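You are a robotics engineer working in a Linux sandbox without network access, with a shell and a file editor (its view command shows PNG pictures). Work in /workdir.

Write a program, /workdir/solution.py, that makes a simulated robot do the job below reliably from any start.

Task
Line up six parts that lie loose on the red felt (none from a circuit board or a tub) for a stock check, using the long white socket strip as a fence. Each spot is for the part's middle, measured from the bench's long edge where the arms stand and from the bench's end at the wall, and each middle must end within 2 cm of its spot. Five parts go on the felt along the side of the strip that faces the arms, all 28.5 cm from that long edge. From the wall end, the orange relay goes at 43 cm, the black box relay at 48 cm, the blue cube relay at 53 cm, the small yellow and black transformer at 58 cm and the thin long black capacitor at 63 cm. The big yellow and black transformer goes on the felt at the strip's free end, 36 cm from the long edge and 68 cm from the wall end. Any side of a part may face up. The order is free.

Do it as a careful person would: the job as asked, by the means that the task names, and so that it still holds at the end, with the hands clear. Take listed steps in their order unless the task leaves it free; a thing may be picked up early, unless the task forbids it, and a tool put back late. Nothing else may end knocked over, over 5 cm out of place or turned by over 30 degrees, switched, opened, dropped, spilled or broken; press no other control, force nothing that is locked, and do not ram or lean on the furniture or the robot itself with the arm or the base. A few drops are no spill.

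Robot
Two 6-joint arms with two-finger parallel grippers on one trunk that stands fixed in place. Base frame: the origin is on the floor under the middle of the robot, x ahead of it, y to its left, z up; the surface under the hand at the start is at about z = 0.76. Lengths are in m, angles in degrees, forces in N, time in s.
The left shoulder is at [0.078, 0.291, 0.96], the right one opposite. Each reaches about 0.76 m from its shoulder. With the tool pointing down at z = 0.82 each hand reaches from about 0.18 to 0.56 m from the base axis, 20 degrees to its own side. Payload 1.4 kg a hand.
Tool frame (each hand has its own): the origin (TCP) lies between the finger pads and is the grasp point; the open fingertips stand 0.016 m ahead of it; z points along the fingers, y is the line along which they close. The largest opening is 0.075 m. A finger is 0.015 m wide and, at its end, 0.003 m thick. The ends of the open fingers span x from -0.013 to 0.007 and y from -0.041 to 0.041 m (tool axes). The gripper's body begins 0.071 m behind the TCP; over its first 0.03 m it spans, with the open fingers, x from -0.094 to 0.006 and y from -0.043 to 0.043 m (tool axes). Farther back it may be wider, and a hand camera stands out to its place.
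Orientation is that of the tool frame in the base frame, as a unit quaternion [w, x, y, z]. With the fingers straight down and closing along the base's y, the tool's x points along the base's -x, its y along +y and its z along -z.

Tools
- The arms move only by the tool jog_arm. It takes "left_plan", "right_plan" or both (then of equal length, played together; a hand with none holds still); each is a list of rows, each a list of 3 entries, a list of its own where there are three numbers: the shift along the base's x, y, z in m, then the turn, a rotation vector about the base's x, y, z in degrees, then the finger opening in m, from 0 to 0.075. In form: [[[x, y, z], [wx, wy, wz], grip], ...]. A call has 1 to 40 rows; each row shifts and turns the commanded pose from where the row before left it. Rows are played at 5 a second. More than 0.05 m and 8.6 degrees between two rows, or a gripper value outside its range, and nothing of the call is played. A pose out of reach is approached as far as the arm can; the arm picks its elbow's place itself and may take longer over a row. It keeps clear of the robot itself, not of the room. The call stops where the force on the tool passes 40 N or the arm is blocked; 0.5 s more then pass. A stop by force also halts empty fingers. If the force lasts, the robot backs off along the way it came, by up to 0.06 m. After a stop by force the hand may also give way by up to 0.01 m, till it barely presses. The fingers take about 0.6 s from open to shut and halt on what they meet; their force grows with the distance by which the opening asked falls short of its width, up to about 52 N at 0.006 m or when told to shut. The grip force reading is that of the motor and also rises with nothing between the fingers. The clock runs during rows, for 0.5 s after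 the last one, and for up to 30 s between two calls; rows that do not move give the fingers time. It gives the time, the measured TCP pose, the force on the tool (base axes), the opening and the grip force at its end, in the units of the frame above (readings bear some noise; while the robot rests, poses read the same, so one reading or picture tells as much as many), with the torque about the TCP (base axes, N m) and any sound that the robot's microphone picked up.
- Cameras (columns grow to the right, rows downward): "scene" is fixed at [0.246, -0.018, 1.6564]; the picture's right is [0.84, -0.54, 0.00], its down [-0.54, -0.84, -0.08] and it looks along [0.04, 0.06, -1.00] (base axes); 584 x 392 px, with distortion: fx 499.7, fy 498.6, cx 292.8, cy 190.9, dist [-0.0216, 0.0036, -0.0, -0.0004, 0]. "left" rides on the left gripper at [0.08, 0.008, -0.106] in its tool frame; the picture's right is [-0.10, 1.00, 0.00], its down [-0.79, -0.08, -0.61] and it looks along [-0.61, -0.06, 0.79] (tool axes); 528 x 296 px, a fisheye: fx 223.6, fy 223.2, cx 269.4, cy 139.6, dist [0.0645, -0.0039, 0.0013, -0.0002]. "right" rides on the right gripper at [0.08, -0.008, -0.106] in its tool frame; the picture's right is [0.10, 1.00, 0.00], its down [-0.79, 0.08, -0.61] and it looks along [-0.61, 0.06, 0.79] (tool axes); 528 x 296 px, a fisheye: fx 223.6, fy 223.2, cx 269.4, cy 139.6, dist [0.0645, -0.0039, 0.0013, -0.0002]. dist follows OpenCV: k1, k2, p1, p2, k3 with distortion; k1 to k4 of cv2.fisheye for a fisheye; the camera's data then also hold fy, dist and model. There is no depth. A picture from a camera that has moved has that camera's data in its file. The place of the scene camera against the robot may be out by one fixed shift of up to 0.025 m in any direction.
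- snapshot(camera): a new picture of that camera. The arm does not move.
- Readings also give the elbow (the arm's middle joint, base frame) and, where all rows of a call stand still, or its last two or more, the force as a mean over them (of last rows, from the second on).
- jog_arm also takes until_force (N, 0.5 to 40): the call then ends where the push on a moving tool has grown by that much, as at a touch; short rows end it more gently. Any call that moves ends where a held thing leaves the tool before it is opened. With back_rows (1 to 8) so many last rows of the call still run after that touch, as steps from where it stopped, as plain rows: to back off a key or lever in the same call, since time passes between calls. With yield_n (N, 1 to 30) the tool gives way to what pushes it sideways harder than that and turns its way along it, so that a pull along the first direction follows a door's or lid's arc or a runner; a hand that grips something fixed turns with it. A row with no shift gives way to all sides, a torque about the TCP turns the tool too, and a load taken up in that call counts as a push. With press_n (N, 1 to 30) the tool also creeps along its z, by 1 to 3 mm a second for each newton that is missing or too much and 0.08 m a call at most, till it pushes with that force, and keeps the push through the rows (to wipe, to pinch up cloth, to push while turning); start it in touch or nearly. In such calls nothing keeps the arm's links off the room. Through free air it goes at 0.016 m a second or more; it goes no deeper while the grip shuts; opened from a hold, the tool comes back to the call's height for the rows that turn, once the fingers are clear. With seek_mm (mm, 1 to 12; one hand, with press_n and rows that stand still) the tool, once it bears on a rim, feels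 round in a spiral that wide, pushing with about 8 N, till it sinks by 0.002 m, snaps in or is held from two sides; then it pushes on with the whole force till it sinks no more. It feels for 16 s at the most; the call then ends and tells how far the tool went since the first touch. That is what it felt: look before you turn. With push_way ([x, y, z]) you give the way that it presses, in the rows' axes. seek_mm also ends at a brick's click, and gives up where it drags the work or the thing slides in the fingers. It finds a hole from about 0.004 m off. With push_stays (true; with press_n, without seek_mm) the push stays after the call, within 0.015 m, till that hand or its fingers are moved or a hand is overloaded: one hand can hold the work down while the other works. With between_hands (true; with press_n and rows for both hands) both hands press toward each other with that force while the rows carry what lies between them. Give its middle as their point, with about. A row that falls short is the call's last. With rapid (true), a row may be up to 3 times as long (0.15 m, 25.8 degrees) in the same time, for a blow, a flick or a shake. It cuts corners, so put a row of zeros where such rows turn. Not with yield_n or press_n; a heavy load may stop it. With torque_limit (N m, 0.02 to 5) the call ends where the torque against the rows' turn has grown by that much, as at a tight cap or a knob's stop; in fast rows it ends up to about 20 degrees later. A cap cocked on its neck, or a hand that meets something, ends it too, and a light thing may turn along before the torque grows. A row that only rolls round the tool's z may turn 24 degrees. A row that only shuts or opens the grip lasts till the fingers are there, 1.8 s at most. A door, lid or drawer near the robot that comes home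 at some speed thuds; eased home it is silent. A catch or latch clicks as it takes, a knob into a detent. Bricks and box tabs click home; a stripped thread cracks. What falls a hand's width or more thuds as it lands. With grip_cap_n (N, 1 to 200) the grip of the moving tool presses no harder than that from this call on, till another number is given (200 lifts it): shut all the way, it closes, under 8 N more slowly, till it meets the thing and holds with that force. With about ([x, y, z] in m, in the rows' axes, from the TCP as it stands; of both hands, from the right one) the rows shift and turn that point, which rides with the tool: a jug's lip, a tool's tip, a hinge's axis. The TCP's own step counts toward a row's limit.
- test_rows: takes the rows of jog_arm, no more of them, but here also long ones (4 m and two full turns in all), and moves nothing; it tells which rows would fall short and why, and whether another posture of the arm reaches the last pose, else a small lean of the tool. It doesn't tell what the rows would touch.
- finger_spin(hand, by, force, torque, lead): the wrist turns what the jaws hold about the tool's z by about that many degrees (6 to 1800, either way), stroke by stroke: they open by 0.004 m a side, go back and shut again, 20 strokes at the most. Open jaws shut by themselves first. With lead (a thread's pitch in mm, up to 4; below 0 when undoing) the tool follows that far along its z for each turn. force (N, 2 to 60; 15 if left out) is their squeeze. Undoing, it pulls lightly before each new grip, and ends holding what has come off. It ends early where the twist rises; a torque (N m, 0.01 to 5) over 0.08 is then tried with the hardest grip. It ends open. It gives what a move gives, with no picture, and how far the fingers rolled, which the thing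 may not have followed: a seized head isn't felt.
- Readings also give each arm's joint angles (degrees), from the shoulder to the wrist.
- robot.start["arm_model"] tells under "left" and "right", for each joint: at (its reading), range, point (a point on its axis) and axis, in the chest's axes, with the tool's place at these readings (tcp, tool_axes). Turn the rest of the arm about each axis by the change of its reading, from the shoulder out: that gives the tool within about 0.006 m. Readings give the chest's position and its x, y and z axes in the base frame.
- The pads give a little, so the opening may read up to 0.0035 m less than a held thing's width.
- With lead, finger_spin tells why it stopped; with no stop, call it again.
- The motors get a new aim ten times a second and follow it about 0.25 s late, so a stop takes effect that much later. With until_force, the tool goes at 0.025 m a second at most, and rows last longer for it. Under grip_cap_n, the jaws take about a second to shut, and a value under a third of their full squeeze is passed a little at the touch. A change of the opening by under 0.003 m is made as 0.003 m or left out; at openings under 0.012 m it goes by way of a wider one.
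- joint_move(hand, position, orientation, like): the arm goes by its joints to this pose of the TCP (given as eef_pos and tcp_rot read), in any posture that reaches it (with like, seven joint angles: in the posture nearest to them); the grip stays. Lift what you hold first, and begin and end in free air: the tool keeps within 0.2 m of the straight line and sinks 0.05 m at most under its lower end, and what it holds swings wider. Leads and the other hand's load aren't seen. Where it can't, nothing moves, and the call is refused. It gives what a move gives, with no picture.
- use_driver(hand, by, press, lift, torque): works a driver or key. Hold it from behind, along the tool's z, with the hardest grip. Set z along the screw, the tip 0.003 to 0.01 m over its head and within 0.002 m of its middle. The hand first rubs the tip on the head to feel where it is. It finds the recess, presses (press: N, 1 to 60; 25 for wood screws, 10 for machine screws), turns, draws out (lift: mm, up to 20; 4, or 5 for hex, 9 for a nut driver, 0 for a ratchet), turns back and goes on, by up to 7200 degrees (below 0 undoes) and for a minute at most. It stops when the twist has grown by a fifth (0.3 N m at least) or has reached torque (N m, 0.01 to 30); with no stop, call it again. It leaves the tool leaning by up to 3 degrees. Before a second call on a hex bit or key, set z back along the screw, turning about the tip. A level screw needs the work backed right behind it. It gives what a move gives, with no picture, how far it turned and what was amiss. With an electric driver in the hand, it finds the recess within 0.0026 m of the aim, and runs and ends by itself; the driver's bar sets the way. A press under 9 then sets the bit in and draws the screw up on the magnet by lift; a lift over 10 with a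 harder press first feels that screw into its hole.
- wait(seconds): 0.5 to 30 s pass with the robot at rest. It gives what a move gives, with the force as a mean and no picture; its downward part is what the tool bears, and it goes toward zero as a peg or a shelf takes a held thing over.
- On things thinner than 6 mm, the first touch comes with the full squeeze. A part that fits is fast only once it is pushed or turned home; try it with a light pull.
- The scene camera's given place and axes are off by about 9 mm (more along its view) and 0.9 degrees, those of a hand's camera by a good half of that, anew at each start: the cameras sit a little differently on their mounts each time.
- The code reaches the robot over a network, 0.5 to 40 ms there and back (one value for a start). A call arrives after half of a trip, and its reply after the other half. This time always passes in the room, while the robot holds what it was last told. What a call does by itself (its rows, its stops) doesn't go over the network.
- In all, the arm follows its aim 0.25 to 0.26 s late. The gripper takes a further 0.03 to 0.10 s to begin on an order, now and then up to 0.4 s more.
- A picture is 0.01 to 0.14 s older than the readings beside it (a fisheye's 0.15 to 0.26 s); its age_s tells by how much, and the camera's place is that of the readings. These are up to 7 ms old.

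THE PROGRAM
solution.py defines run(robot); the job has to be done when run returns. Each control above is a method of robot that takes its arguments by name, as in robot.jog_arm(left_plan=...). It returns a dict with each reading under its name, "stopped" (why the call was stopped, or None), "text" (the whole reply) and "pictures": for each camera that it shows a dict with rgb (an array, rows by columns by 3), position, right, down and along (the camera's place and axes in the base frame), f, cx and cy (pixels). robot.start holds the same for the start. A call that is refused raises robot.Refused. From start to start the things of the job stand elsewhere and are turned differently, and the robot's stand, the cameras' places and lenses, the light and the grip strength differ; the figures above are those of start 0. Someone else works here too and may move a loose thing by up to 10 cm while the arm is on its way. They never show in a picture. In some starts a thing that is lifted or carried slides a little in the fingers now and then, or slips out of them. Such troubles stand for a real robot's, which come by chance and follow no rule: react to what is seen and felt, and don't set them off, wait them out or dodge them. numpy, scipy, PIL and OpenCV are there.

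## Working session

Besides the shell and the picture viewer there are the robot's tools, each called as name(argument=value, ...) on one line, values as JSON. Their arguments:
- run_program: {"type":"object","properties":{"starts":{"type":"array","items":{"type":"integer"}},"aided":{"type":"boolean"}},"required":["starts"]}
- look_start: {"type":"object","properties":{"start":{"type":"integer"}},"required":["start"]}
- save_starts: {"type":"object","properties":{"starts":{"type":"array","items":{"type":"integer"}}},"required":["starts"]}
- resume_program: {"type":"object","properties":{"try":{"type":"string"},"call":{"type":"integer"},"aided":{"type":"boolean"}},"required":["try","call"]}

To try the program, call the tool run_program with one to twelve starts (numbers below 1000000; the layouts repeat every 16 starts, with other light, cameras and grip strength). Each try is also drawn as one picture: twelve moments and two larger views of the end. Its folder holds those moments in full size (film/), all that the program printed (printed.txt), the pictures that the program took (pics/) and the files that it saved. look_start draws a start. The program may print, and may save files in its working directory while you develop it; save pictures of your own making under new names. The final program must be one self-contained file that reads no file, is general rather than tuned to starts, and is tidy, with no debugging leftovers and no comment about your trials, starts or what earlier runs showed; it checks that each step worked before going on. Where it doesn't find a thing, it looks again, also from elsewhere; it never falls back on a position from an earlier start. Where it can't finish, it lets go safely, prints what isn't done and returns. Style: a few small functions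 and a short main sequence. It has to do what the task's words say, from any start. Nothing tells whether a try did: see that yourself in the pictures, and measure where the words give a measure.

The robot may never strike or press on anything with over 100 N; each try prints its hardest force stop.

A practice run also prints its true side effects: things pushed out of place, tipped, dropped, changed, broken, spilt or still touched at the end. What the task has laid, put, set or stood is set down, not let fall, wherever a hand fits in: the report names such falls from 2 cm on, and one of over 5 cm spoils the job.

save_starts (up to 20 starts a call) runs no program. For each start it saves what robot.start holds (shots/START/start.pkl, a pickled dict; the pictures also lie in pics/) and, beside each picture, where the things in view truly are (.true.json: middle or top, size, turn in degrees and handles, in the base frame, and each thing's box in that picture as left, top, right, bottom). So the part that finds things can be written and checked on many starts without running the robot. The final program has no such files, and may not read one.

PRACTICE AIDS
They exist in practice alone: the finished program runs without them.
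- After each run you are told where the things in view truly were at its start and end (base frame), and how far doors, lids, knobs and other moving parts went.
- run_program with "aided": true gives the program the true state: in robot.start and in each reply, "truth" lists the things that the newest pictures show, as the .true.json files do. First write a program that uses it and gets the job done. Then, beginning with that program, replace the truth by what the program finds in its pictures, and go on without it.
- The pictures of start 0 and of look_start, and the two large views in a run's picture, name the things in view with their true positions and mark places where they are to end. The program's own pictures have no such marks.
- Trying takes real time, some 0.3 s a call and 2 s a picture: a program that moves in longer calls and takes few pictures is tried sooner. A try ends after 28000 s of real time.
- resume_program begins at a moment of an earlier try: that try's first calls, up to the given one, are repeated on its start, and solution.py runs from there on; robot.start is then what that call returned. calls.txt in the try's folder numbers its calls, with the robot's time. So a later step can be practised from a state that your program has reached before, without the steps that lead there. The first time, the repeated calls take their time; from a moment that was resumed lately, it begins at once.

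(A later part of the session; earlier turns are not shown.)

View /workdir/dev/t.png

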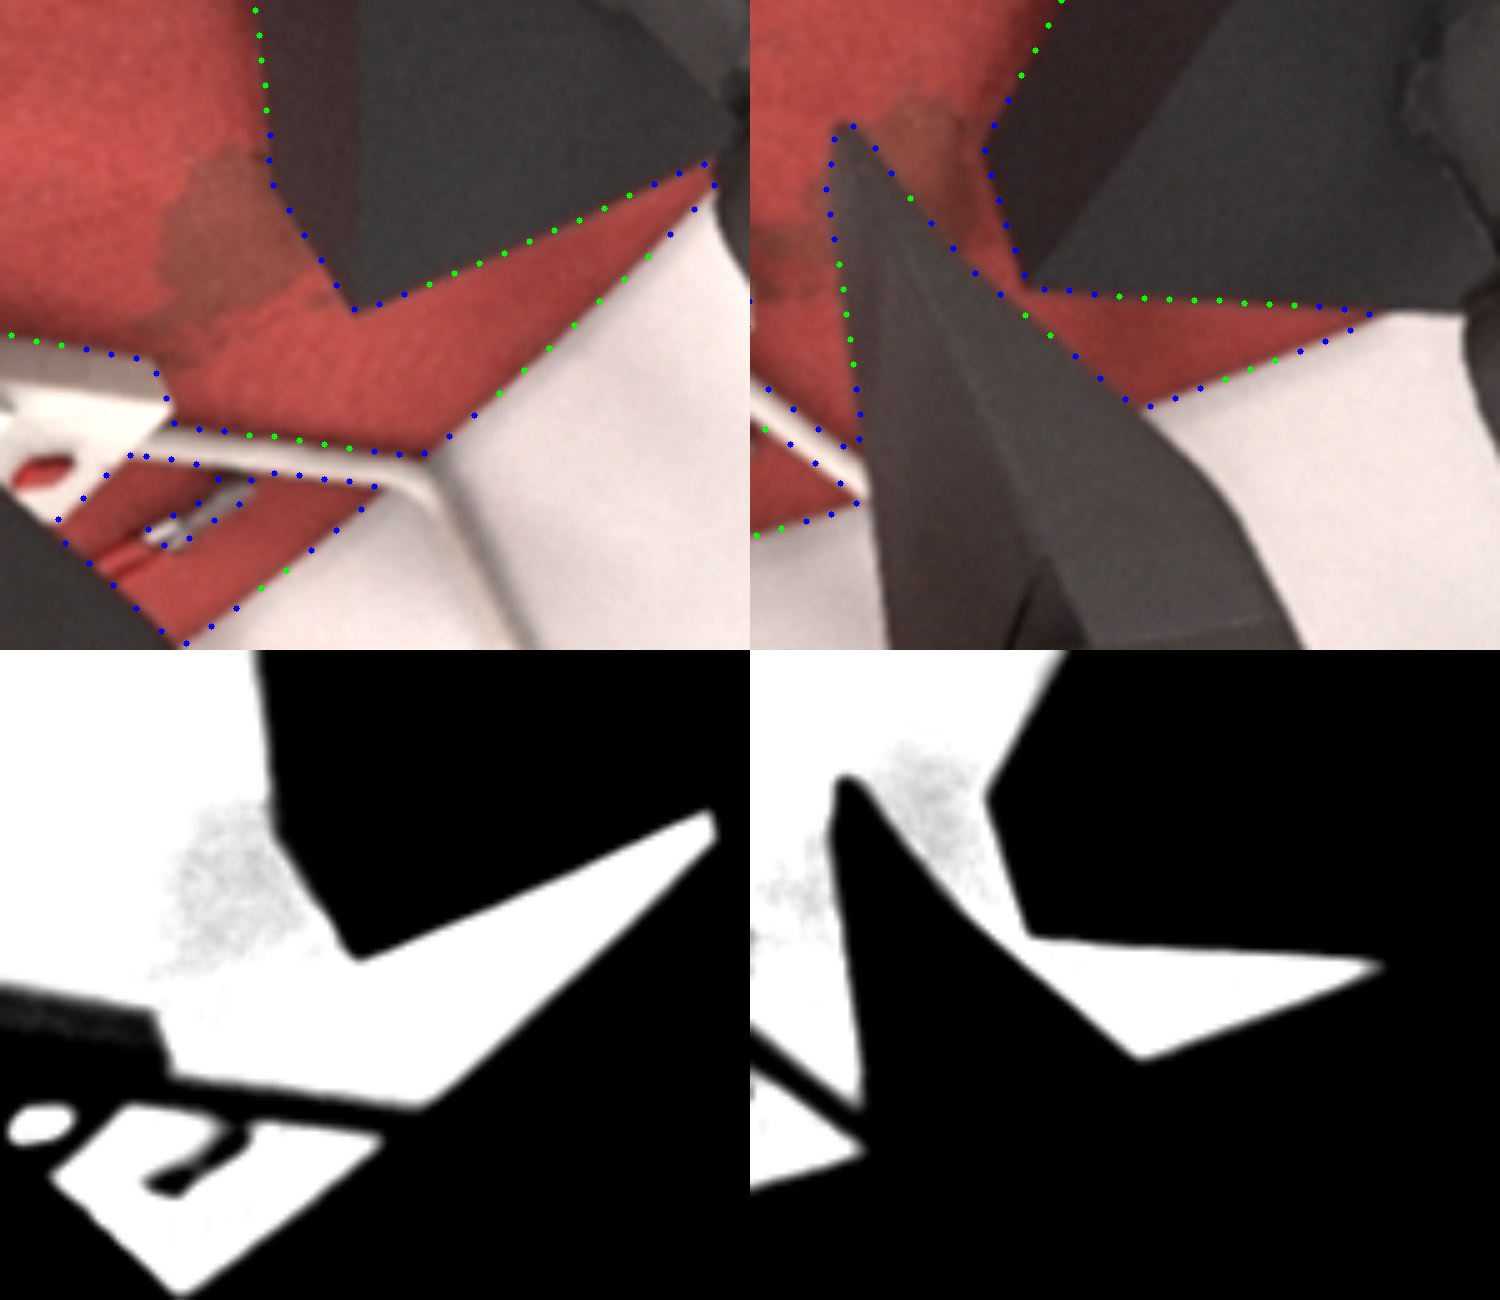

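```bash
cd /workdir/dev; wc -l p1.py p2.py p3.py; cat p1.py
```

```text
  435 p1.py
  217 p2.py
  314 p3.py
  966 total
"""Line up six loose parts along the socket strip.

Every hand-camera picture feeds one least-squares fit of the arms' joint and
camera errors, the bench's two edges and the parts' places. The spots are
measured from those edges. Each part is looked at closely, carried over, set
down and looked at again, until the pictures show all six on their spots.

Lengths are in metres and angles in degrees. Poses are 4 x 4 matrices in the
base frame. Bench coordinates are (from the long edge, from the wall end).
"""
import itertools
from dataclasses import dataclass, field
from functools import partial

import cv2
import numpy as np
from scipy import ndimage
from scipy.optimize import least_squares
from scipy.spatial.transform import Rotation

FELT = 0.76
OPEN = 0.075
GRIP_FORCE = 18
STILL = ([0, 0, 0], [0, 0, 0])
STRAIGHT_ELBOW = 25
CARRY_HEIGHT = 0.036
HOVER_HEIGHT = 0.11
GRIP_SLACK, RELEASE_SLACK = 0.008, 0.005
TOLERANCE, MEASURING_ERROR = 0.02, np.array([0.003, 0.006])
CAMERA = np.array([0.08, 0, -0.106])
PLATFORM, PLATFORM_UNDERSIDE = np.array([0.16, 0.41, 0.86]), 0.795
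NO_YELLOW, SOME_YELLOW = (0, 0.03), (0.04, 0.88)
CELL = 0.0025
FLOOR_PLAN = np.dstack(np.meshgrid(np.arange(0.05, 0.8, CELL), np.arange(-0.6, 0.6, CELL), [FELT], indexing="ij"))
FINGERTIPS = np.array([[0.007, -0.039, 0.016], [0.007, 0.039, 0.016]])
# Likely size of an arm's errors: six joint offsets, tool shift at the start, camera turn, camera shift, tilt.
ARM_ERRORS = np.r_[0.5, 1, 1, 3.5, 2.5, 2.5, [0.008] * 3, [0.5] * 3, [0.006] * 3, [0.7] * 2]
# How far friction keeps each joint behind its command.
TRAIL = np.array([0.2, 0.58, 0.38, 0.28, 0.27, 0.27])


class Part:
    def __init__(self, name, spot, colour, hull_mm, yellow, side_pins=False):
        self.name, self.spot, self.colour, self.yellow, self.side_pins = name, np.array(spot), colour, yellow, side_pins
        self.hull = np.array(hull_mm) / 1000
        self.size = np.ptp(self.hull, axis=0)
        self.slender = self.size[0] > 2 * self.size[1]
        self.stay = None
        self.tried = []

    def seen_in(self, view):
        return bool(self.stay) and any(sighting.view is view for sighting in self.stay.sightings)


@dataclass(eq=False)
class Stay:
    """One spell of a part lying in one place, with its sightings there."""
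    centre: np.ndarray
    confirmed: int
    sightings: list = field(default_factory=list)

    @property
    def yaw(self):
        return min(self.sightings, key=lambda s: s.distance / s.match).yaw if self.sightings else 0


@dataclass
class Sighting:
    part: Part
    view: "View"
    ray: np.ndarray
    height: float
    yaw: float
    match: float

    @property
    def centre(self):
        return self.view.land(self.ray, self.height)

    @property
    def distance(self):
        return np.linalg.norm(self.view.local(self.centre))


def box(length, width, height):
    return list(itertools.product((-length / 2, length / 2), (-width / 2, width / 2), (0, height)))


def lying_cylinder(length, radius):
    return [(end, radius * np.cos(a), radius * (1 + np.sin(a)))
            for end in (-length / 2, length / 2) for a in np.radians(np.arange(0, 360, 30))]


def wanted_parts():
    return [
        Part("orange relay", (0.285, 0.43), "orange", box(29, 25, 20), (0, 1), side_pins=True),
        Part("black relay", (0.285, 0.48), "dark", box(18, 14, 13.5), NO_YELLOW),
        Part("blue relay", (0.285, 0.53), "blue", box(16, 14.5, 15), NO_YELLOW),
        Part("small transformer", (0.285, 0.58), "dark", box(15, 11, 2) + box(15, 3, 13) + box(9, 12, 10), SOME_YELLOW),
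        Part("capacitor", (0.285, 0.63), "dark", lying_cylinder(32, 6.3), NO_YELLOW),
        Part("big transformer", (0.36, 0.68), "dark", box(35, 27, 21) + box(25, 22, 29), SOME_YELLOW, side_pins=True),
    ]


# ---------------------------------------------------------------- geometry

def rigid(turn, shift):
    pose = np.zeros(np.shape(turn)[:-2] + (4, 4))
    pose[..., :3, :3], pose[..., :3, 3], pose[..., 3, 3] = turn, shift, 1
    return pose


def carry(pose, points):
    return points @ np.swapaxes(pose[..., :3, :3], -1, -2) + pose[..., None, :3, 3]


def unit(vectors):
    return vectors / (np.linalg.norm(vectors, axis=-1, keepdims=True) + 1e-12)


def about_z(yaw):
    return Rotation.from_euler("z", yaw, degrees=True).as_matrix()


def shifted(pose, shift):
    return rigid(np.eye(3), shift) @ pose


def raised(pose, height):
    return shifted(pose, (0, 0, height))


def turn_between(start, end):
    return Rotation.from_matrix(end[..., :3, :3] @ np.swapaxes(start[..., :3, :3], -1, -2)).as_rotvec(degrees=True)


def tool_turn(heading, lean, tilt=0):
    """Fingers down, their tips leaning toward the heading; the hand camera is behind them."""
    angles = np.stack(np.broadcast_arrays(heading, -lean, tilt), -1)
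    return Rotation.from_euler("ZYX", angles, degrees=True).as_matrix() * (-1, 1, -1)


def tool_angles(pose):
    return Rotation.from_matrix(pose[..., :3, :3] * (-1, 1, -1)).as_euler("ZYX", degrees=True) * (1, -1, 1)


def waypoints(start, goal, step):
    """Poses along the straight way, eased in and out; the heading never swings through the robot's rear."""
    first, last = (np.r_[pose[:3, 3], tool_angles(pose)] for pose in (start, goal))
    change = last - first
    time = np.linspace(0, 1, int(1.5 * max(np.linalg.norm(change[:3]) / step, np.linalg.norm(change[3:]) / 7)) + 5)
    between = first + np.outer(time ** 2 * (3 - 2 * time), change)
    return rigid(tool_turn(*between[:, 3:].T), between[:, :3])


def ramp(value, zero, one):
    return np.clip((value - zero) / (one - zero), 0, 1)


def blur(image, sigma):
    return cv2.GaussianBlur(image, (0, 0), sigma)


# ---------------------------------------------------------------- arms

class Kinematics:
    """An arm's joint chain, with the errors that the pictures have revealed."""

    def __init__(self, model, chest):
        self.joints = [k for k, (low, high) in enumerate(model["range"]) if low < high]
        self.zero, self.limits, points, axes = (
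            np.array(model[key])[self.joints] for key in ("at", "range", "point", "axis"))
        self.limits[2, 0] = STRAIGHT_ELBOW
        self.axes, self.points = unit(axes), points + chest
        self.base = self.points[0, :2]
        self.tool = rigid(Rotation.from_matrix(np.transpose(model["tool_axes"])).as_matrix(), chest + model["tcp"])
        self.twists = np.zeros((6, 4, 4))
        self.twists[:, :3, :3] = np.cross(np.eye(3), self.axes[:, None])
        self.twists[:, :3, 3] = np.cross(self.points, self.axes)
        self.errors = np.zeros(len(ARM_ERRORS))

    def links(self, angles):
        """How each link has moved from where the model has it."""
        a = np.radians(angles - self.zero)[..., None, None]
        steps = np.eye(4) + np.sin(a) * self.twists + (1 - np.cos(a)) * (self.twists @ self.twists)
        return np.array(list(itertools.accumulate(np.moveaxis(steps, -3, 0), np.matmul)))

    def true_links(self, angles, errors):
        tilt = rigid(Rotation.from_euler("xy", errors[15:], degrees=True).as_matrix(), 0)
        drift = (tilt @ self.links(self.zero + errors[:6])[-1] @ self.tool - self.tool)[:3, 3]
        return shifted(tilt @ self.links(angles + errors[:6]), errors[6:9] - drift)

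    def correction(self, angles, errors):
        """What turns a pose as read into the true one."""
        return self.true_links(angles, errors)[-1] @ np.linalg.inv(self.links(angles)[-1])

    def solve(self, poses):
        """Joint readings for true tool poses, and their room to the joint limits (0 if out of reach)."""
        angles = np.tile(self.zero, (len(poses), 1))
        for _ in range(16):
            links = self.true_links(angles, self.errors)
            tool = links[-1] @ self.tool
            axes = np.einsum("jnab,jb->nja", links[..., :3, :3], self.axes)
            points = np.einsum("jnab,jb->nja", links[..., :3, :], np.c_[self.points, np.ones(6)])
            effect = np.dstack([np.cross(axes, tool[:, None, :3, 3] - points), 0.3 * axes])
            miss = np.c_[poses[:, :3, 3] - tool[:, :3, 3], 0.3 * np.radians(turn_between(tool, poses))]
            step = np.linalg.solve(effect @ effect.transpose(0, 2, 1) + 1e-4 * np.eye(6), effect @ miss[..., None])
            angles = np.clip(angles + np.clip(np.degrees(step[..., 0]), -25, 25), *self.limits.T)
        room = np.abs(angles[..., None] - self.limits).min((1, 2))
        return angles, room * (np.linalg.norm(miss, axis=1) < 0.001)


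class Arm(Kinematics):
    def __init__(self, robot, side):
        super().__init__(robot.start["arm_model"][side], np.array(robot.start["chest position"]))
        self.robot, self.side, self.reading = robot, side, robot.start
        self.opening, self.trail = OPEN, np.zeros(6)

    def read(self, name):
        return np.array(self.reading[f"{self.side}_{name}"])

    def angles(self):
        return self.read("joint angles")[self.joints]

    def read_pose(self):
        return rigid(Rotation.from_quat(np.roll(self.read("tcp_rot"), -1)).as_matrix(), self.read("eef_pos"))

    def pose(self):
        return self.correction(self.angles(), self.errors) @ self.read_pose()

    def distance_to(self, goal):
        return np.linalg.norm((goal - self.pose())[:3, 3])

    def jog(self, steps, **limits):
        """Play (shift, turn) steps; False if the robot refused or stopped them."""
        rows = [[list(shift), list(turn), self.opening] for shift, turn in steps]
        for first in range(0, len(rows), 40):
            try:
                self.reading = self.robot.jog_arm(**{f"{self.side}_plan": rows[first:first + 40]}, **limits)
            except self.robot.Refused:
                return False
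            if self.reading["stopped"]:
                return False
        return True

    def commands(self, path):
        """The poses to ask for so that the tool truly follows a path, each joint being led by its trail."""
        angles, trails = self.solve(path)[0], [self.trail]
        for change in np.diff(angles, axis=0):
            trails.append(np.clip(trails[-1] + 6 * change, -TRAIL, TRAIL))
        self.trail = trails[-1]
        return self.links(angles + trails)[-1] @ np.linalg.inv(self.true_links(angles, self.errors)[-1]) @ path

    def move(self, goal, step=0.03, within=0.015, tries=2):
        """Go straight to a true pose; True if the tool got there."""
        for _ in range(tries):
            path = self.commands(waypoints(self.pose(), goal, step))
            steps = zip(np.diff(path[:, :3, 3], axis=0).tolist(), turn_between(path[:-1], path[1:]).tolist())
            if not self.jog([*steps, STILL]) or self.distance_to(goal) < within:
                break
        return self.distance_to(goal) < within

    def set_fingers(self, opening):
        self.opening = float(np.clip(opening, 0, OPEN))
        self.jog([STILL] * 3, grip_cap_n=GRIP_FORCE)

    def photograph(self):
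        """A view taken once the arm has come to rest."""
        for _ in range(4):
            before = self.angles()
            self.reading = self.robot.wait(seconds=0.5)
            if np.abs(self.angles() - before).max() < 0.25:
                break
        return View(self, self.robot.snapshot(camera=self.side)["pictures"][self.side])


# ---------------------------------------------------------------- vision

class View:
    """One hand-camera picture, split into colour layers."""

    def __init__(self, arm, picture):
        self.arm, self.angles = arm, arm.angles()
        axes = Rotation.from_matrix(np.transpose([picture["right"], picture["down"], picture["along"]]))
        self.pose = self.read_pose = rigid(axes.as_matrix(), picture["position"])
        self.lens = np.array([[picture["f"], 0, picture["cx"]], [0, picture["fy"], picture["cy"]], [0, 0, 1]])
        self.distortion = np.array(picture["dist"], float)
        rows, columns = np.indices(picture["rgb"].shape[:2])
        lit = np.hypot(columns - picture["cx"], rows - picture["cy"]) < 1.15 * picture["f"]
        self.layers = colour_layers(picture["rgb"], lit)
        self.outline = self.rays(felt_outline(self.layers))
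        self.outline_planes = straight_planes(self.outline)
        self.tips = carry(np.linalg.inv(self.read_pose) @ arm.read_pose(), FINGERTIPS)
        self.tip_pixels = [find_fingertip(self.layers["felt"], guess) for guess in self.pixels(self.tips)]

    def pixels(self, local):
        across = np.hypot(local[..., 0], local[..., 1]) + 1e-9
        angle = np.arctan2(across, local[..., 2])
        radius = angle * np.polyval(np.r_[self.distortion[::-1], 1], angle ** 2)
        return local[..., :2] * (radius / across)[..., None] * np.diag(self.lens)[:2] + self.lens[:2, 2]

    def rays(self, pixels):
        if not len(pixels):
            return np.zeros((0, 3))
        flat = cv2.fisheye.undistortPoints(np.array(pixels, float)[:, None], self.lens, self.distortion)
        return unit(np.c_[flat[:, 0], np.ones(len(flat))])

    def local(self, points):
        return (points - self.pose[:3, 3]) @ self.pose[:3, :3]

    def land(self, rays, height):
        """Where rays from the camera come down to a height."""
        eye, way = self.pose[:3, 3], rays @ self.pose[:3, :3].T
        return eye + way * (height - eye[2]) / np.minimum(way[..., 2:], -1e-3)

    def sample(self, layer, grid):
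        """What a colour layer shows at a grid of points in the room."""
        return cv2.remap(self.layers[layer], self.pixels(self.local(grid)).astype("f4"), None, cv2.INTER_LINEAR)


def colour_layers(rgb, lit):
    """Soft masks, judged against the felt nearby so that light and shade cancel out."""
    red, green, blue = cv2.split(blur(rgb.astype("f4"), 0.6) + 1)
    redness = red - green
    reddish = (green < 0.66 * red) & (green - blue < 0.14 * red) & (red > 25)
    usual = np.median(redness[reddish]) if reddish.any() else 255
    weight = (reddish & (redness > 0.35 * usual)).astype("f4")
    level = (blur(weight * redness, 10) + 0.01 * usual) / (blur(weight, 10) + 0.01)
    solid = ramp(redness / level, 0.75, 0.25)
    warm = ramp((green - blue) / level, 0.08, 0.38)
    felt = (1 - solid) * (1 - warm)
    yellowish = warm * ramp(blue / green, 0.8, 0.65)
    orange = warm - yellowish * ramp(green / red, 0.78, 0.86)
    bluish = ramp((blue - np.maximum(red, green)) / level, 0.05, 0.35) * ramp(blue / red, 1.2, 1.5)
    white = large_areas((np.minimum(red, blue) > 1.35 * level) & (felt + warm < 0.5), 1500)
    layers = dict(felt=felt, yellowish=yellowish, orange=orange, blue=solid * np.minimum(2 * blur(bluish, 2), 1),
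                  dark=(1 - felt) * outside(bluish + white, 5) * outside(orange, 9), lit=1)
    return {name: np.float32(layer * lit) for name, layer in layers.items()}


def outside(mask, width):
    """Clear of those areas of a soft mask that are at least so many pixels wide."""
    return np.maximum(1 - cv2.dilate(cv2.erode(mask, np.ones((width, width))), np.ones((width + 2, width + 2))), 0)


def large_areas(mask, least):
    _, labels, stats, _ = cv2.connectedComponentsWithStats(mask.astype("u1"))
    return mask & (stats[labels, cv2.CC_STAT_AREA] >= least)


def felt_outline(layers):
    """Pixels on the felt's outer border, without those where the picture ends."""
    fine = large_areas(cv2.resize(layers["felt"], None, fx=4, fy=4) > 0.5, 16000).astype("u1")
    borders = cv2.findContours(fine, cv2.RETR_EXTERNAL, cv2.CHAIN_APPROX_NONE)[0]
    pixels = (np.concatenate([np.zeros((0, 2))] + [border[::20, 0] for border in borders]) + 0.5) / 4 - 0.5
    inner = ndimage.binary_erosion(layers["lit"], iterations=4)
    return pixels[inner[pixels[:, 1].astype(int), pixels[:, 0].astype(int)]]


def straight_planes(rays):
    """For each ray along an outline, the normal of the plane it shares with its neighbours; zero at bends."""
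    window = np.array([np.roll(rays, step, 0) for step in range(-3, 4)])
    normals = unit(np.cross(window[0], window[-1]))
    return normals * (np.abs((window * normals).sum(-1)).max(0) < 0.004)[:, None]


def find_fingertip(felt, guess):
    """The top of the finger near a pixel, if it stands out against bare felt."""
    corner = guess.astype(int) - (24, 22)
    window = cv2.resize(felt[corner[1]:corner[1] + 56, corner[0]:corner[0] + 48], None, fx=4, fy=4) < 0.5
    labels = ndimage.label(window)[0]
    rows, columns = np.nonzero(labels == np.bincount(labels[-1], window[-1]).argmax())
    top = rows.min()
    if top == 0 or np.ptp(columns[rows < top + 40]) > 56:
        return np.full(2, np.nan)
    return corner + (np.array([columns[rows < top + 8].mean(), top]) + 0.5) / 4 - 0.5


def silhouettes(view, part, centre, yaws, step):
    """The part as this view would show it at each yaw, drawn on a level grid through its centre."""
    shapes = (part.hull - (0, 0, part.size[2] / 2)) @ about_z(-yaws)
    outlines = (view.land(view.local(centre + shapes), centre[2]) - centre)[..., 1::-1] / step
    half = min(int(np.abs(outlines).max()) + 2, 80)
    stencils = np.zeros((len(yaws), 2 * half + 1, 2 * half + 1), "f4")
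    for stencil, outline in zip(stencils, outlines):
        cv2.fillConvexPoly(stencil, cv2.convexHull(np.int32((outline + half) * 16)), 1, cv2.LINE_8, 4)
    return stencils


def square_grid(centre, count, step):
    return centre + step * (np.dstack([*np.indices((count, count)), np.full((count, count), count // 2)]) - count // 2)


def match_silhouette(view, part, centre, telling):
    """Slide and turn the part's silhouette over the picture near a place, and judge the best fit.

    telling(points) weighs how much the picture says at each point."""
    for cells, slack, yaws in ((16, 6, np.arange(0, 180, 15)), (40, 5, np.arange(0, 180, 5))):
        step = part.size[0] / cells
        stencils = silhouettes(view, part, centre, yaws, step)
        grid = square_grid(centre, stencils.shape[1] + 2 * slack, step)
        patch = np.float32((view.sample(part.colour, grid) - 0.5) * telling(grid))
        scores = np.array([blur(cv2.matchTemplate(patch, stencil, cv2.TM_CCORR), 1) for stencil in stencils])
        best = ndimage.gaussian_filter1d(scores.max((1, 2)), 1, mode="wrap").argmax()
        peak = np.maximum(scores[best] - scores[best].max() + cells / 4, 0)
        centre = centre + np.r_[np.array(ndimage.center_of_mass(peak)) - slack, 0] * step
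        inside = np.pad(stencils[best], cells // 2) > 0
        gap = ndimage.distance_transform_edt(~inside) * step / (0.001 + 0.006 * np.linalg.norm(view.local(centre)))
        ring, grid = (gap > 1) & (gap < 2.5), square_grid(centre, len(inside), step)
        weight = telling(grid) + 1e-6
        own, yellow, own_around, felt_around = (
            np.average(view.sample(layer, grid), weights=weight * area)
            for layer, area in ((part.colour, inside), ("yellowish", inside), (part.colour, ring), ("felt", ring)))
        match = own - 2 * own_around - 0.5 * (1 - felt_around)
        if match < 0.3 or min(weight[inside].mean(), weight[ring].mean() + 0.15) < 0.4 or not part.yellow[0] <= yellow <= part.yellow[1]:
            return None
    if view.sample("lit", grid)[gap < 0.7].min() < 0.5:
        return None
    return Sighting(part, view, unit(view.local(centre)), centre[2], yaws[best], match)


def look_alikes(view, part, telling=lambda points: np.ones(points.shape[:-1]), within=0.5):
    """Everything within some distance that looks like the part and has felt around it."""
    grid, sigma = FLOOR_PLAN + (0, 0, part.size[2] / 2), 0.35 * part.size[1] / CELL
    blob = blur(view.sample(part.colour, grid), sigma) * blur(view.sample("felt", grid), 4 * sigma)
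    peaks = (blob == cv2.dilate(blob, None)) & (blob > 0.25) & (np.linalg.norm(view.local(grid), axis=2) < within)
    found = (match_silhouette(view, part, guess, telling) for guess in grid[peaks])
    return [sighting for sighting in found if sighting and sighting.match > 0.55]


def best_fits(sightings):
    """Best first; a thing counts only as the part that it fits best."""
    ranked = sorted(sightings, key=lambda sighting: -sighting.match)
    return [sighting for k, sighting in enumerate(ranked)
            if all(np.linalg.norm(sighting.centre - better.centre) > 0.012 for better in ranked[:k])]
```

```bash
cd /workdir/dev; cat p2.py
```

```text
# ---------------------------------------------------------------- what is known

class Bench:
    """The corner where the long edge meets the wall end, and the way across the bench."""

    def __init__(self, x, y, angle):
        self.values, self.corner = np.array([x, y, angle]), np.array([x, y])
        self.axes = about_z(angle)[:2, :2].T * [[1], [-1]]

    def measure(self, points):
        return (points[..., :2] - self.corner) @ self.axes

    def locate(self, spots):
        return self.corner + spots @ self.axes

    def planes(self, eyes, edges):
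        """Normals of the planes through an eye and the long edge (0) or the wall end (1)."""
        return unit(np.cross(np.r_[self.corner, FELT] - eyes, np.c_[self.axes[::-1], [0, 0]][edges]))


def outermost_line(lines, offsets, parallel):
    """The line that most outline points run along with next to none beyond it, and how many do."""
    inward = offsets - lines[:, None]
    votes = ramp(np.abs(inward), 0.024, 0.008) @ parallel - 0.5 * (inward < -0.05).sum(1)
    return lines[votes.argmax()], votes.max()


def soften(residuals):
    return 2 * np.arcsinh(np.ravel(residuals) / 2)


class World:
    def __init__(self, arms, parts):
        self.arms, self.parts = arms, parts
        self.views, self.stays, self.bench, self.room = [], [], None, None

    def doubt(self, arm):
        """How far off a thing seen with this arm's camera may still be."""
        return 0.012 + 0.13 * 0.75 ** sum(view.arm is arm for view in self.views)

    def add(self, view):
        view.pose = self.camera_poses([view], view.arm.errors)[0]
        found = self.find_parts(view)
        for part in self.parts:
            self.track(part, view, [sighting for sighting in found if sighting.part is part])
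        self.views.append(view)
        self.adjust()

    def find_parts(self, view):
        """A part that does not stand out on open felt is also sought close by, lying against known things."""
        found = best_fits(sighting for part in self.parts for sighting in look_alikes(view, part))
        finger_row = view.pixels(view.tips)[:, 1].min()
        for part in self.parts:
            if self.room is not None and not any(s.part is part and s.match > 0.7 for s in found):
                crowded = look_alikes(view, part, partial(self.sees_felt, view, part), within=0.35)
                found = best_fits(found + [s for s in crowded if view.pixels(s.ray)[1] < finger_row - 8])
        return found

    def sees_felt(self, view, part, points):
        """Whether the view would show bare felt at these points, were the part not there."""
        heights = FELT + np.array([0, 0.005, 0.01, 0.015, 0.02, 0.027])[:, None]
        return ramp(self.clearance(view.land(view.local(points)[..., None, :], heights), part), 0.001, 0.003)

    def track(self, part, view, sightings):
        """Confirm the part's place, give it up if the felt there is bare, or take up a new one."""
        doubt = self.doubt(view.arm)
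        if part.stay:
            near = [s for s in sightings if np.linalg.norm(s.centre - part.stay.centre) < doubt]
            if near:
                part.stay.sightings.append(near[0])
                part.stay.confirmed = len(self.views)
                return
            foot = square_grid(np.r_[part.stay.centre[:2], FELT], 15, (doubt - 0.007) / 7)
            if view.sample("felt", foot).min() > 0.5:
                part.stay = None
        for sighting in sightings:
            if sighting.match > 0.7 and (self.room is None or self.is_plausible(sighting)):
                self.note(part, sighting.centre, [sighting])
                return

    def is_plausible(self, sighting):
        """Seen from near, not far from where the part lately was, and not where another lately was."""
        for part in self.parts:
            if part.stay and len(self.views) - part.stay.confirmed < 12:
                apart = np.linalg.norm(sighting.centre - part.stay.centre)
                if apart > 0.04 if part is sighting.part else apart < 0.011:
                    return False
        return sighting.distance < 0.43

    def note(self, part, centre, sightings):
        part.stay = Stay(centre, len(self.views), sightings)
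        self.stays.append(part.stay)

    def outline(self, view):
        """The near part of the felt's outline: its rays, where they land and their planes."""
        points = view.land(view.outline, FELT)
        good = np.linalg.norm(view.local(points), axis=1) < 1
        # From beside the bench, the felt seems to end at the foot of its front face instead of at the long edge.
        if self.bench and self.bench.measure(view.pose[:3, 3])[0] < 0.005:
            good &= self.bench.measure(points)[:, 0] > 0.03 + self.doubt(view.arm)
        return view.outline[good], points[good], view.outline_planes[good] @ view.pose[:3, :3].T

    def find_bench(self):
        _, points, planes = map(np.concatenate, zip(*map(self.outline, self.views)))
        # The robot stands outside the long edge and inside the wall.
        lines, trials = np.arange(0, 1.2, 0.005) * [[1], [-1]], []
        for angle in range(-70, 71):
            turned = Bench(0, 0, angle)
            parallel = np.abs(turned.measure(unit(planes[:, :2]))) > 0.97
            corner, votes = zip(*map(outermost_line, lines, turned.measure(points).T, parallel.T))
            trials.append((sum(votes), min(votes), *turned.locate(np.array(corner)), angle))
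        _, weaker, *values = max(trials)
        self.bench = Bench(*values) if weaker >= 10 else None
        self.adjust()

    def edge_rays(self):
        """Outline rays that end on the long edge (0) or the wall end (1), with their view and edge."""
        found = [np.zeros((0, 5))]
        for k, view in enumerate(self.views if self.bench else []):
            (rays, points, planes), doubt = self.outline(view), self.doubt(view.arm)
            past_platform = np.min([(np.abs(view.land(rays, height)) - PLATFORM)[:, :2].max(1)
                                    for height in (PLATFORM_UNDERSIDE, PLATFORM[2])], 0) > 0.01 + doubt / 2
            for edge, plane in enumerate(self.bench.planes(view.pose[:3, 3], [0, 1])):
                on = past_platform & (np.abs(rays @ (plane @ view.pose[:3, :3])) < 0.03 + doubt)
                on &= (np.abs(planes @ plane) > 0.99) & (self.bench.measure(points)[:, 1 - edge] > 0)
                found.append(np.c_[rays[on], np.tile((k, edge), (on.sum(), 1))])
        found = np.concatenate(found)
        return found[:, :3], found[:, 3].astype(int), found[:, 4].astype(int)

    @staticmethod
    def mount(errors):
        return rigid(Rotation.from_rotvec(errors[9:12], degrees=True).as_matrix(), errors[12:15])

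    def camera_poses(self, views, errors):
        angles, poses = np.array([view.angles for view in views]), np.array([view.read_pose for view in views])
        return views[0].arm.correction(angles, errors) @ poses @ self.mount(errors)

    def tip_misfit(self, view, seen, errors):
        return np.nan_to_num(view.pixels(carry(np.linalg.inv(self.mount(errors)), view.tips)) - seen) / 0.5

    def adjust(self):
        """Fit the arms' errors, the bench and the parts' places to all that has been seen."""
        stays = [stay for stay in self.stays if stay.sightings]
        sightings = [s for stay in stays for s in stay.sightings]
        of_stay = np.repeat(np.arange(len(stays)), [len(stay.sightings) for stay in stays])
        of_view = np.array([self.views.index(s.view) for s in sightings], int)
        seen = np.reshape([s.ray for s in sightings], (-1, 3))
        spread = np.array([np.hypot(0.003, 0.0008 / s.distance) for s in sightings])[:, None]
        heights = [stay.centre[2] for stay in stays]
        rays, ray_view, ray_edge = self.edge_rays()
        own = [[view for view in self.views if view.arm is arm] for arm in self.arms]
        tips = [np.ma.median(np.ma.masked_invalid([v.tip_pixels for v in views]), 0).filled(np.nan) if views else None
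                for views in own]

        def unpack(values):
            errors, corner, places = np.split(values, [count, count + 3])
            errors = errors.reshape(2, -1) * ARM_ERRORS
            poses = np.zeros((len(self.views), 4, 4))
            for arm, views, error in zip(self.arms, own, errors):
                if views:
                    poses[[view.arm is arm for view in self.views]] = self.camera_poses(views, error)
            return errors, poses, Bench(*corner), np.c_[places.reshape(-1, 2), heights]

        def misfit(values):
            errors, poses, bench, centres = unpack(values)
            turns, eyes = poses[:, :3, :3], poses[:, :3, 3]
            parts = (unit(centres[of_stay] - eyes[of_view]) - np.einsum("nij,nj->ni", turns[of_view], seen)) / spread
            edges = np.einsum("ni,nij,nj->n", bench.planes(eyes[ray_view], ray_edge), turns[ray_view], rays) / 0.008
            fingers = [self.tip_misfit(views[0], *rest) for views, *rest in zip(own, tips, errors) if views]
            return np.r_[values[:count], bench.values - corner, soften(parts), soften(edges), soften(fingers)]

        count, corner = 2 * len(ARM_ERRORS), self.bench.values if self.bench else np.zeros(3)
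        start = np.r_[np.ravel([arm.errors / ARM_ERRORS for arm in self.arms]), corner,
                      np.ravel([stay.centre[:2] for stay in stays])]
        errors, poses, bench, centres = unpack(least_squares(misfit, start, x_scale="jac", ftol=1e-4).x)
        for arm, error in zip(self.arms, errors):
            arm.errors = error
        for view, pose in zip(self.views, poses):
            view.pose = pose
        for stay, centre in zip(stays, centres):
            stay.centre = centre
        self.bench = self.bench and bench

    def map_obstacles(self):
        """Signed distance to whatever else stands on the bench: wherever no view has shown felt."""
        bare = sum(view.sample("felt", FLOOR_PLAN) > 0.6 for view in self.views if view.pose[2, 3] > FELT + 0.15) >= 2
        bare |= self.bench.measure(FLOOR_PLAN)[..., 0] < 0.008
        for part in self.parts:
            if part.stay:
                bare |= np.linalg.norm((FLOOR_PLAN - part.stay.centre)[..., :2], axis=2) < 0.5 * np.hypot(*part.size[:2]) + 0.003
        taken = ndimage.binary_opening(~bare, iterations=2)
        self.room = CELL * (ndimage.distance_transform_edt(~taken) - ndimage.distance_transform_edt(taken))

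    def clearance(self, points, ignore):
        """The least gap of each set of points to the fixed things, the robot's platform and the other parts."""
        cells = np.clip(np.rint((points - FLOOR_PLAN[0, 0])[..., :2] / CELL), 0, np.array(self.room.shape) - 1)
        beside, height = self.room[cells[..., 0].astype(int), cells[..., 1].astype(int)], points[..., 2] - FELT
        # Fixed things are taken to be 25 mm high at their rim and to rise inward from there.
        gaps = [np.maximum(beside, 0.7 * (height - 0.025 + np.maximum(beside, -0.04))),
                (np.abs(points) - PLATFORM).max(-1) - 0.004]
        for part in self.parts:
            if part.stay and part is not ignore:
                gaps.append((np.abs((points - part.stay.centre) @ about_z(part.stay.yaw)) - part.size / 2).max(-1))
        return np.min(gaps, 0).min(-1)

    def on_spot(self, part):
        return bool(part.stay) and np.linalg.norm(
            np.abs(self.bench.measure(part.stay.centre) - part.spot) + MEASURING_ERROR) < TOLERANCE

    def strays(self):
        return [part for part in self.parts if part.stay and not self.on_spot(part)]

    def hems_in_stray(self, part, place):
        """Whether the part, at that place, is in the fingers' way to another that has yet to be moved."""
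        return any(np.linalg.norm(other.stay.centre[:2] - place) < 0.045 for other in self.strays() if other is not part)
```

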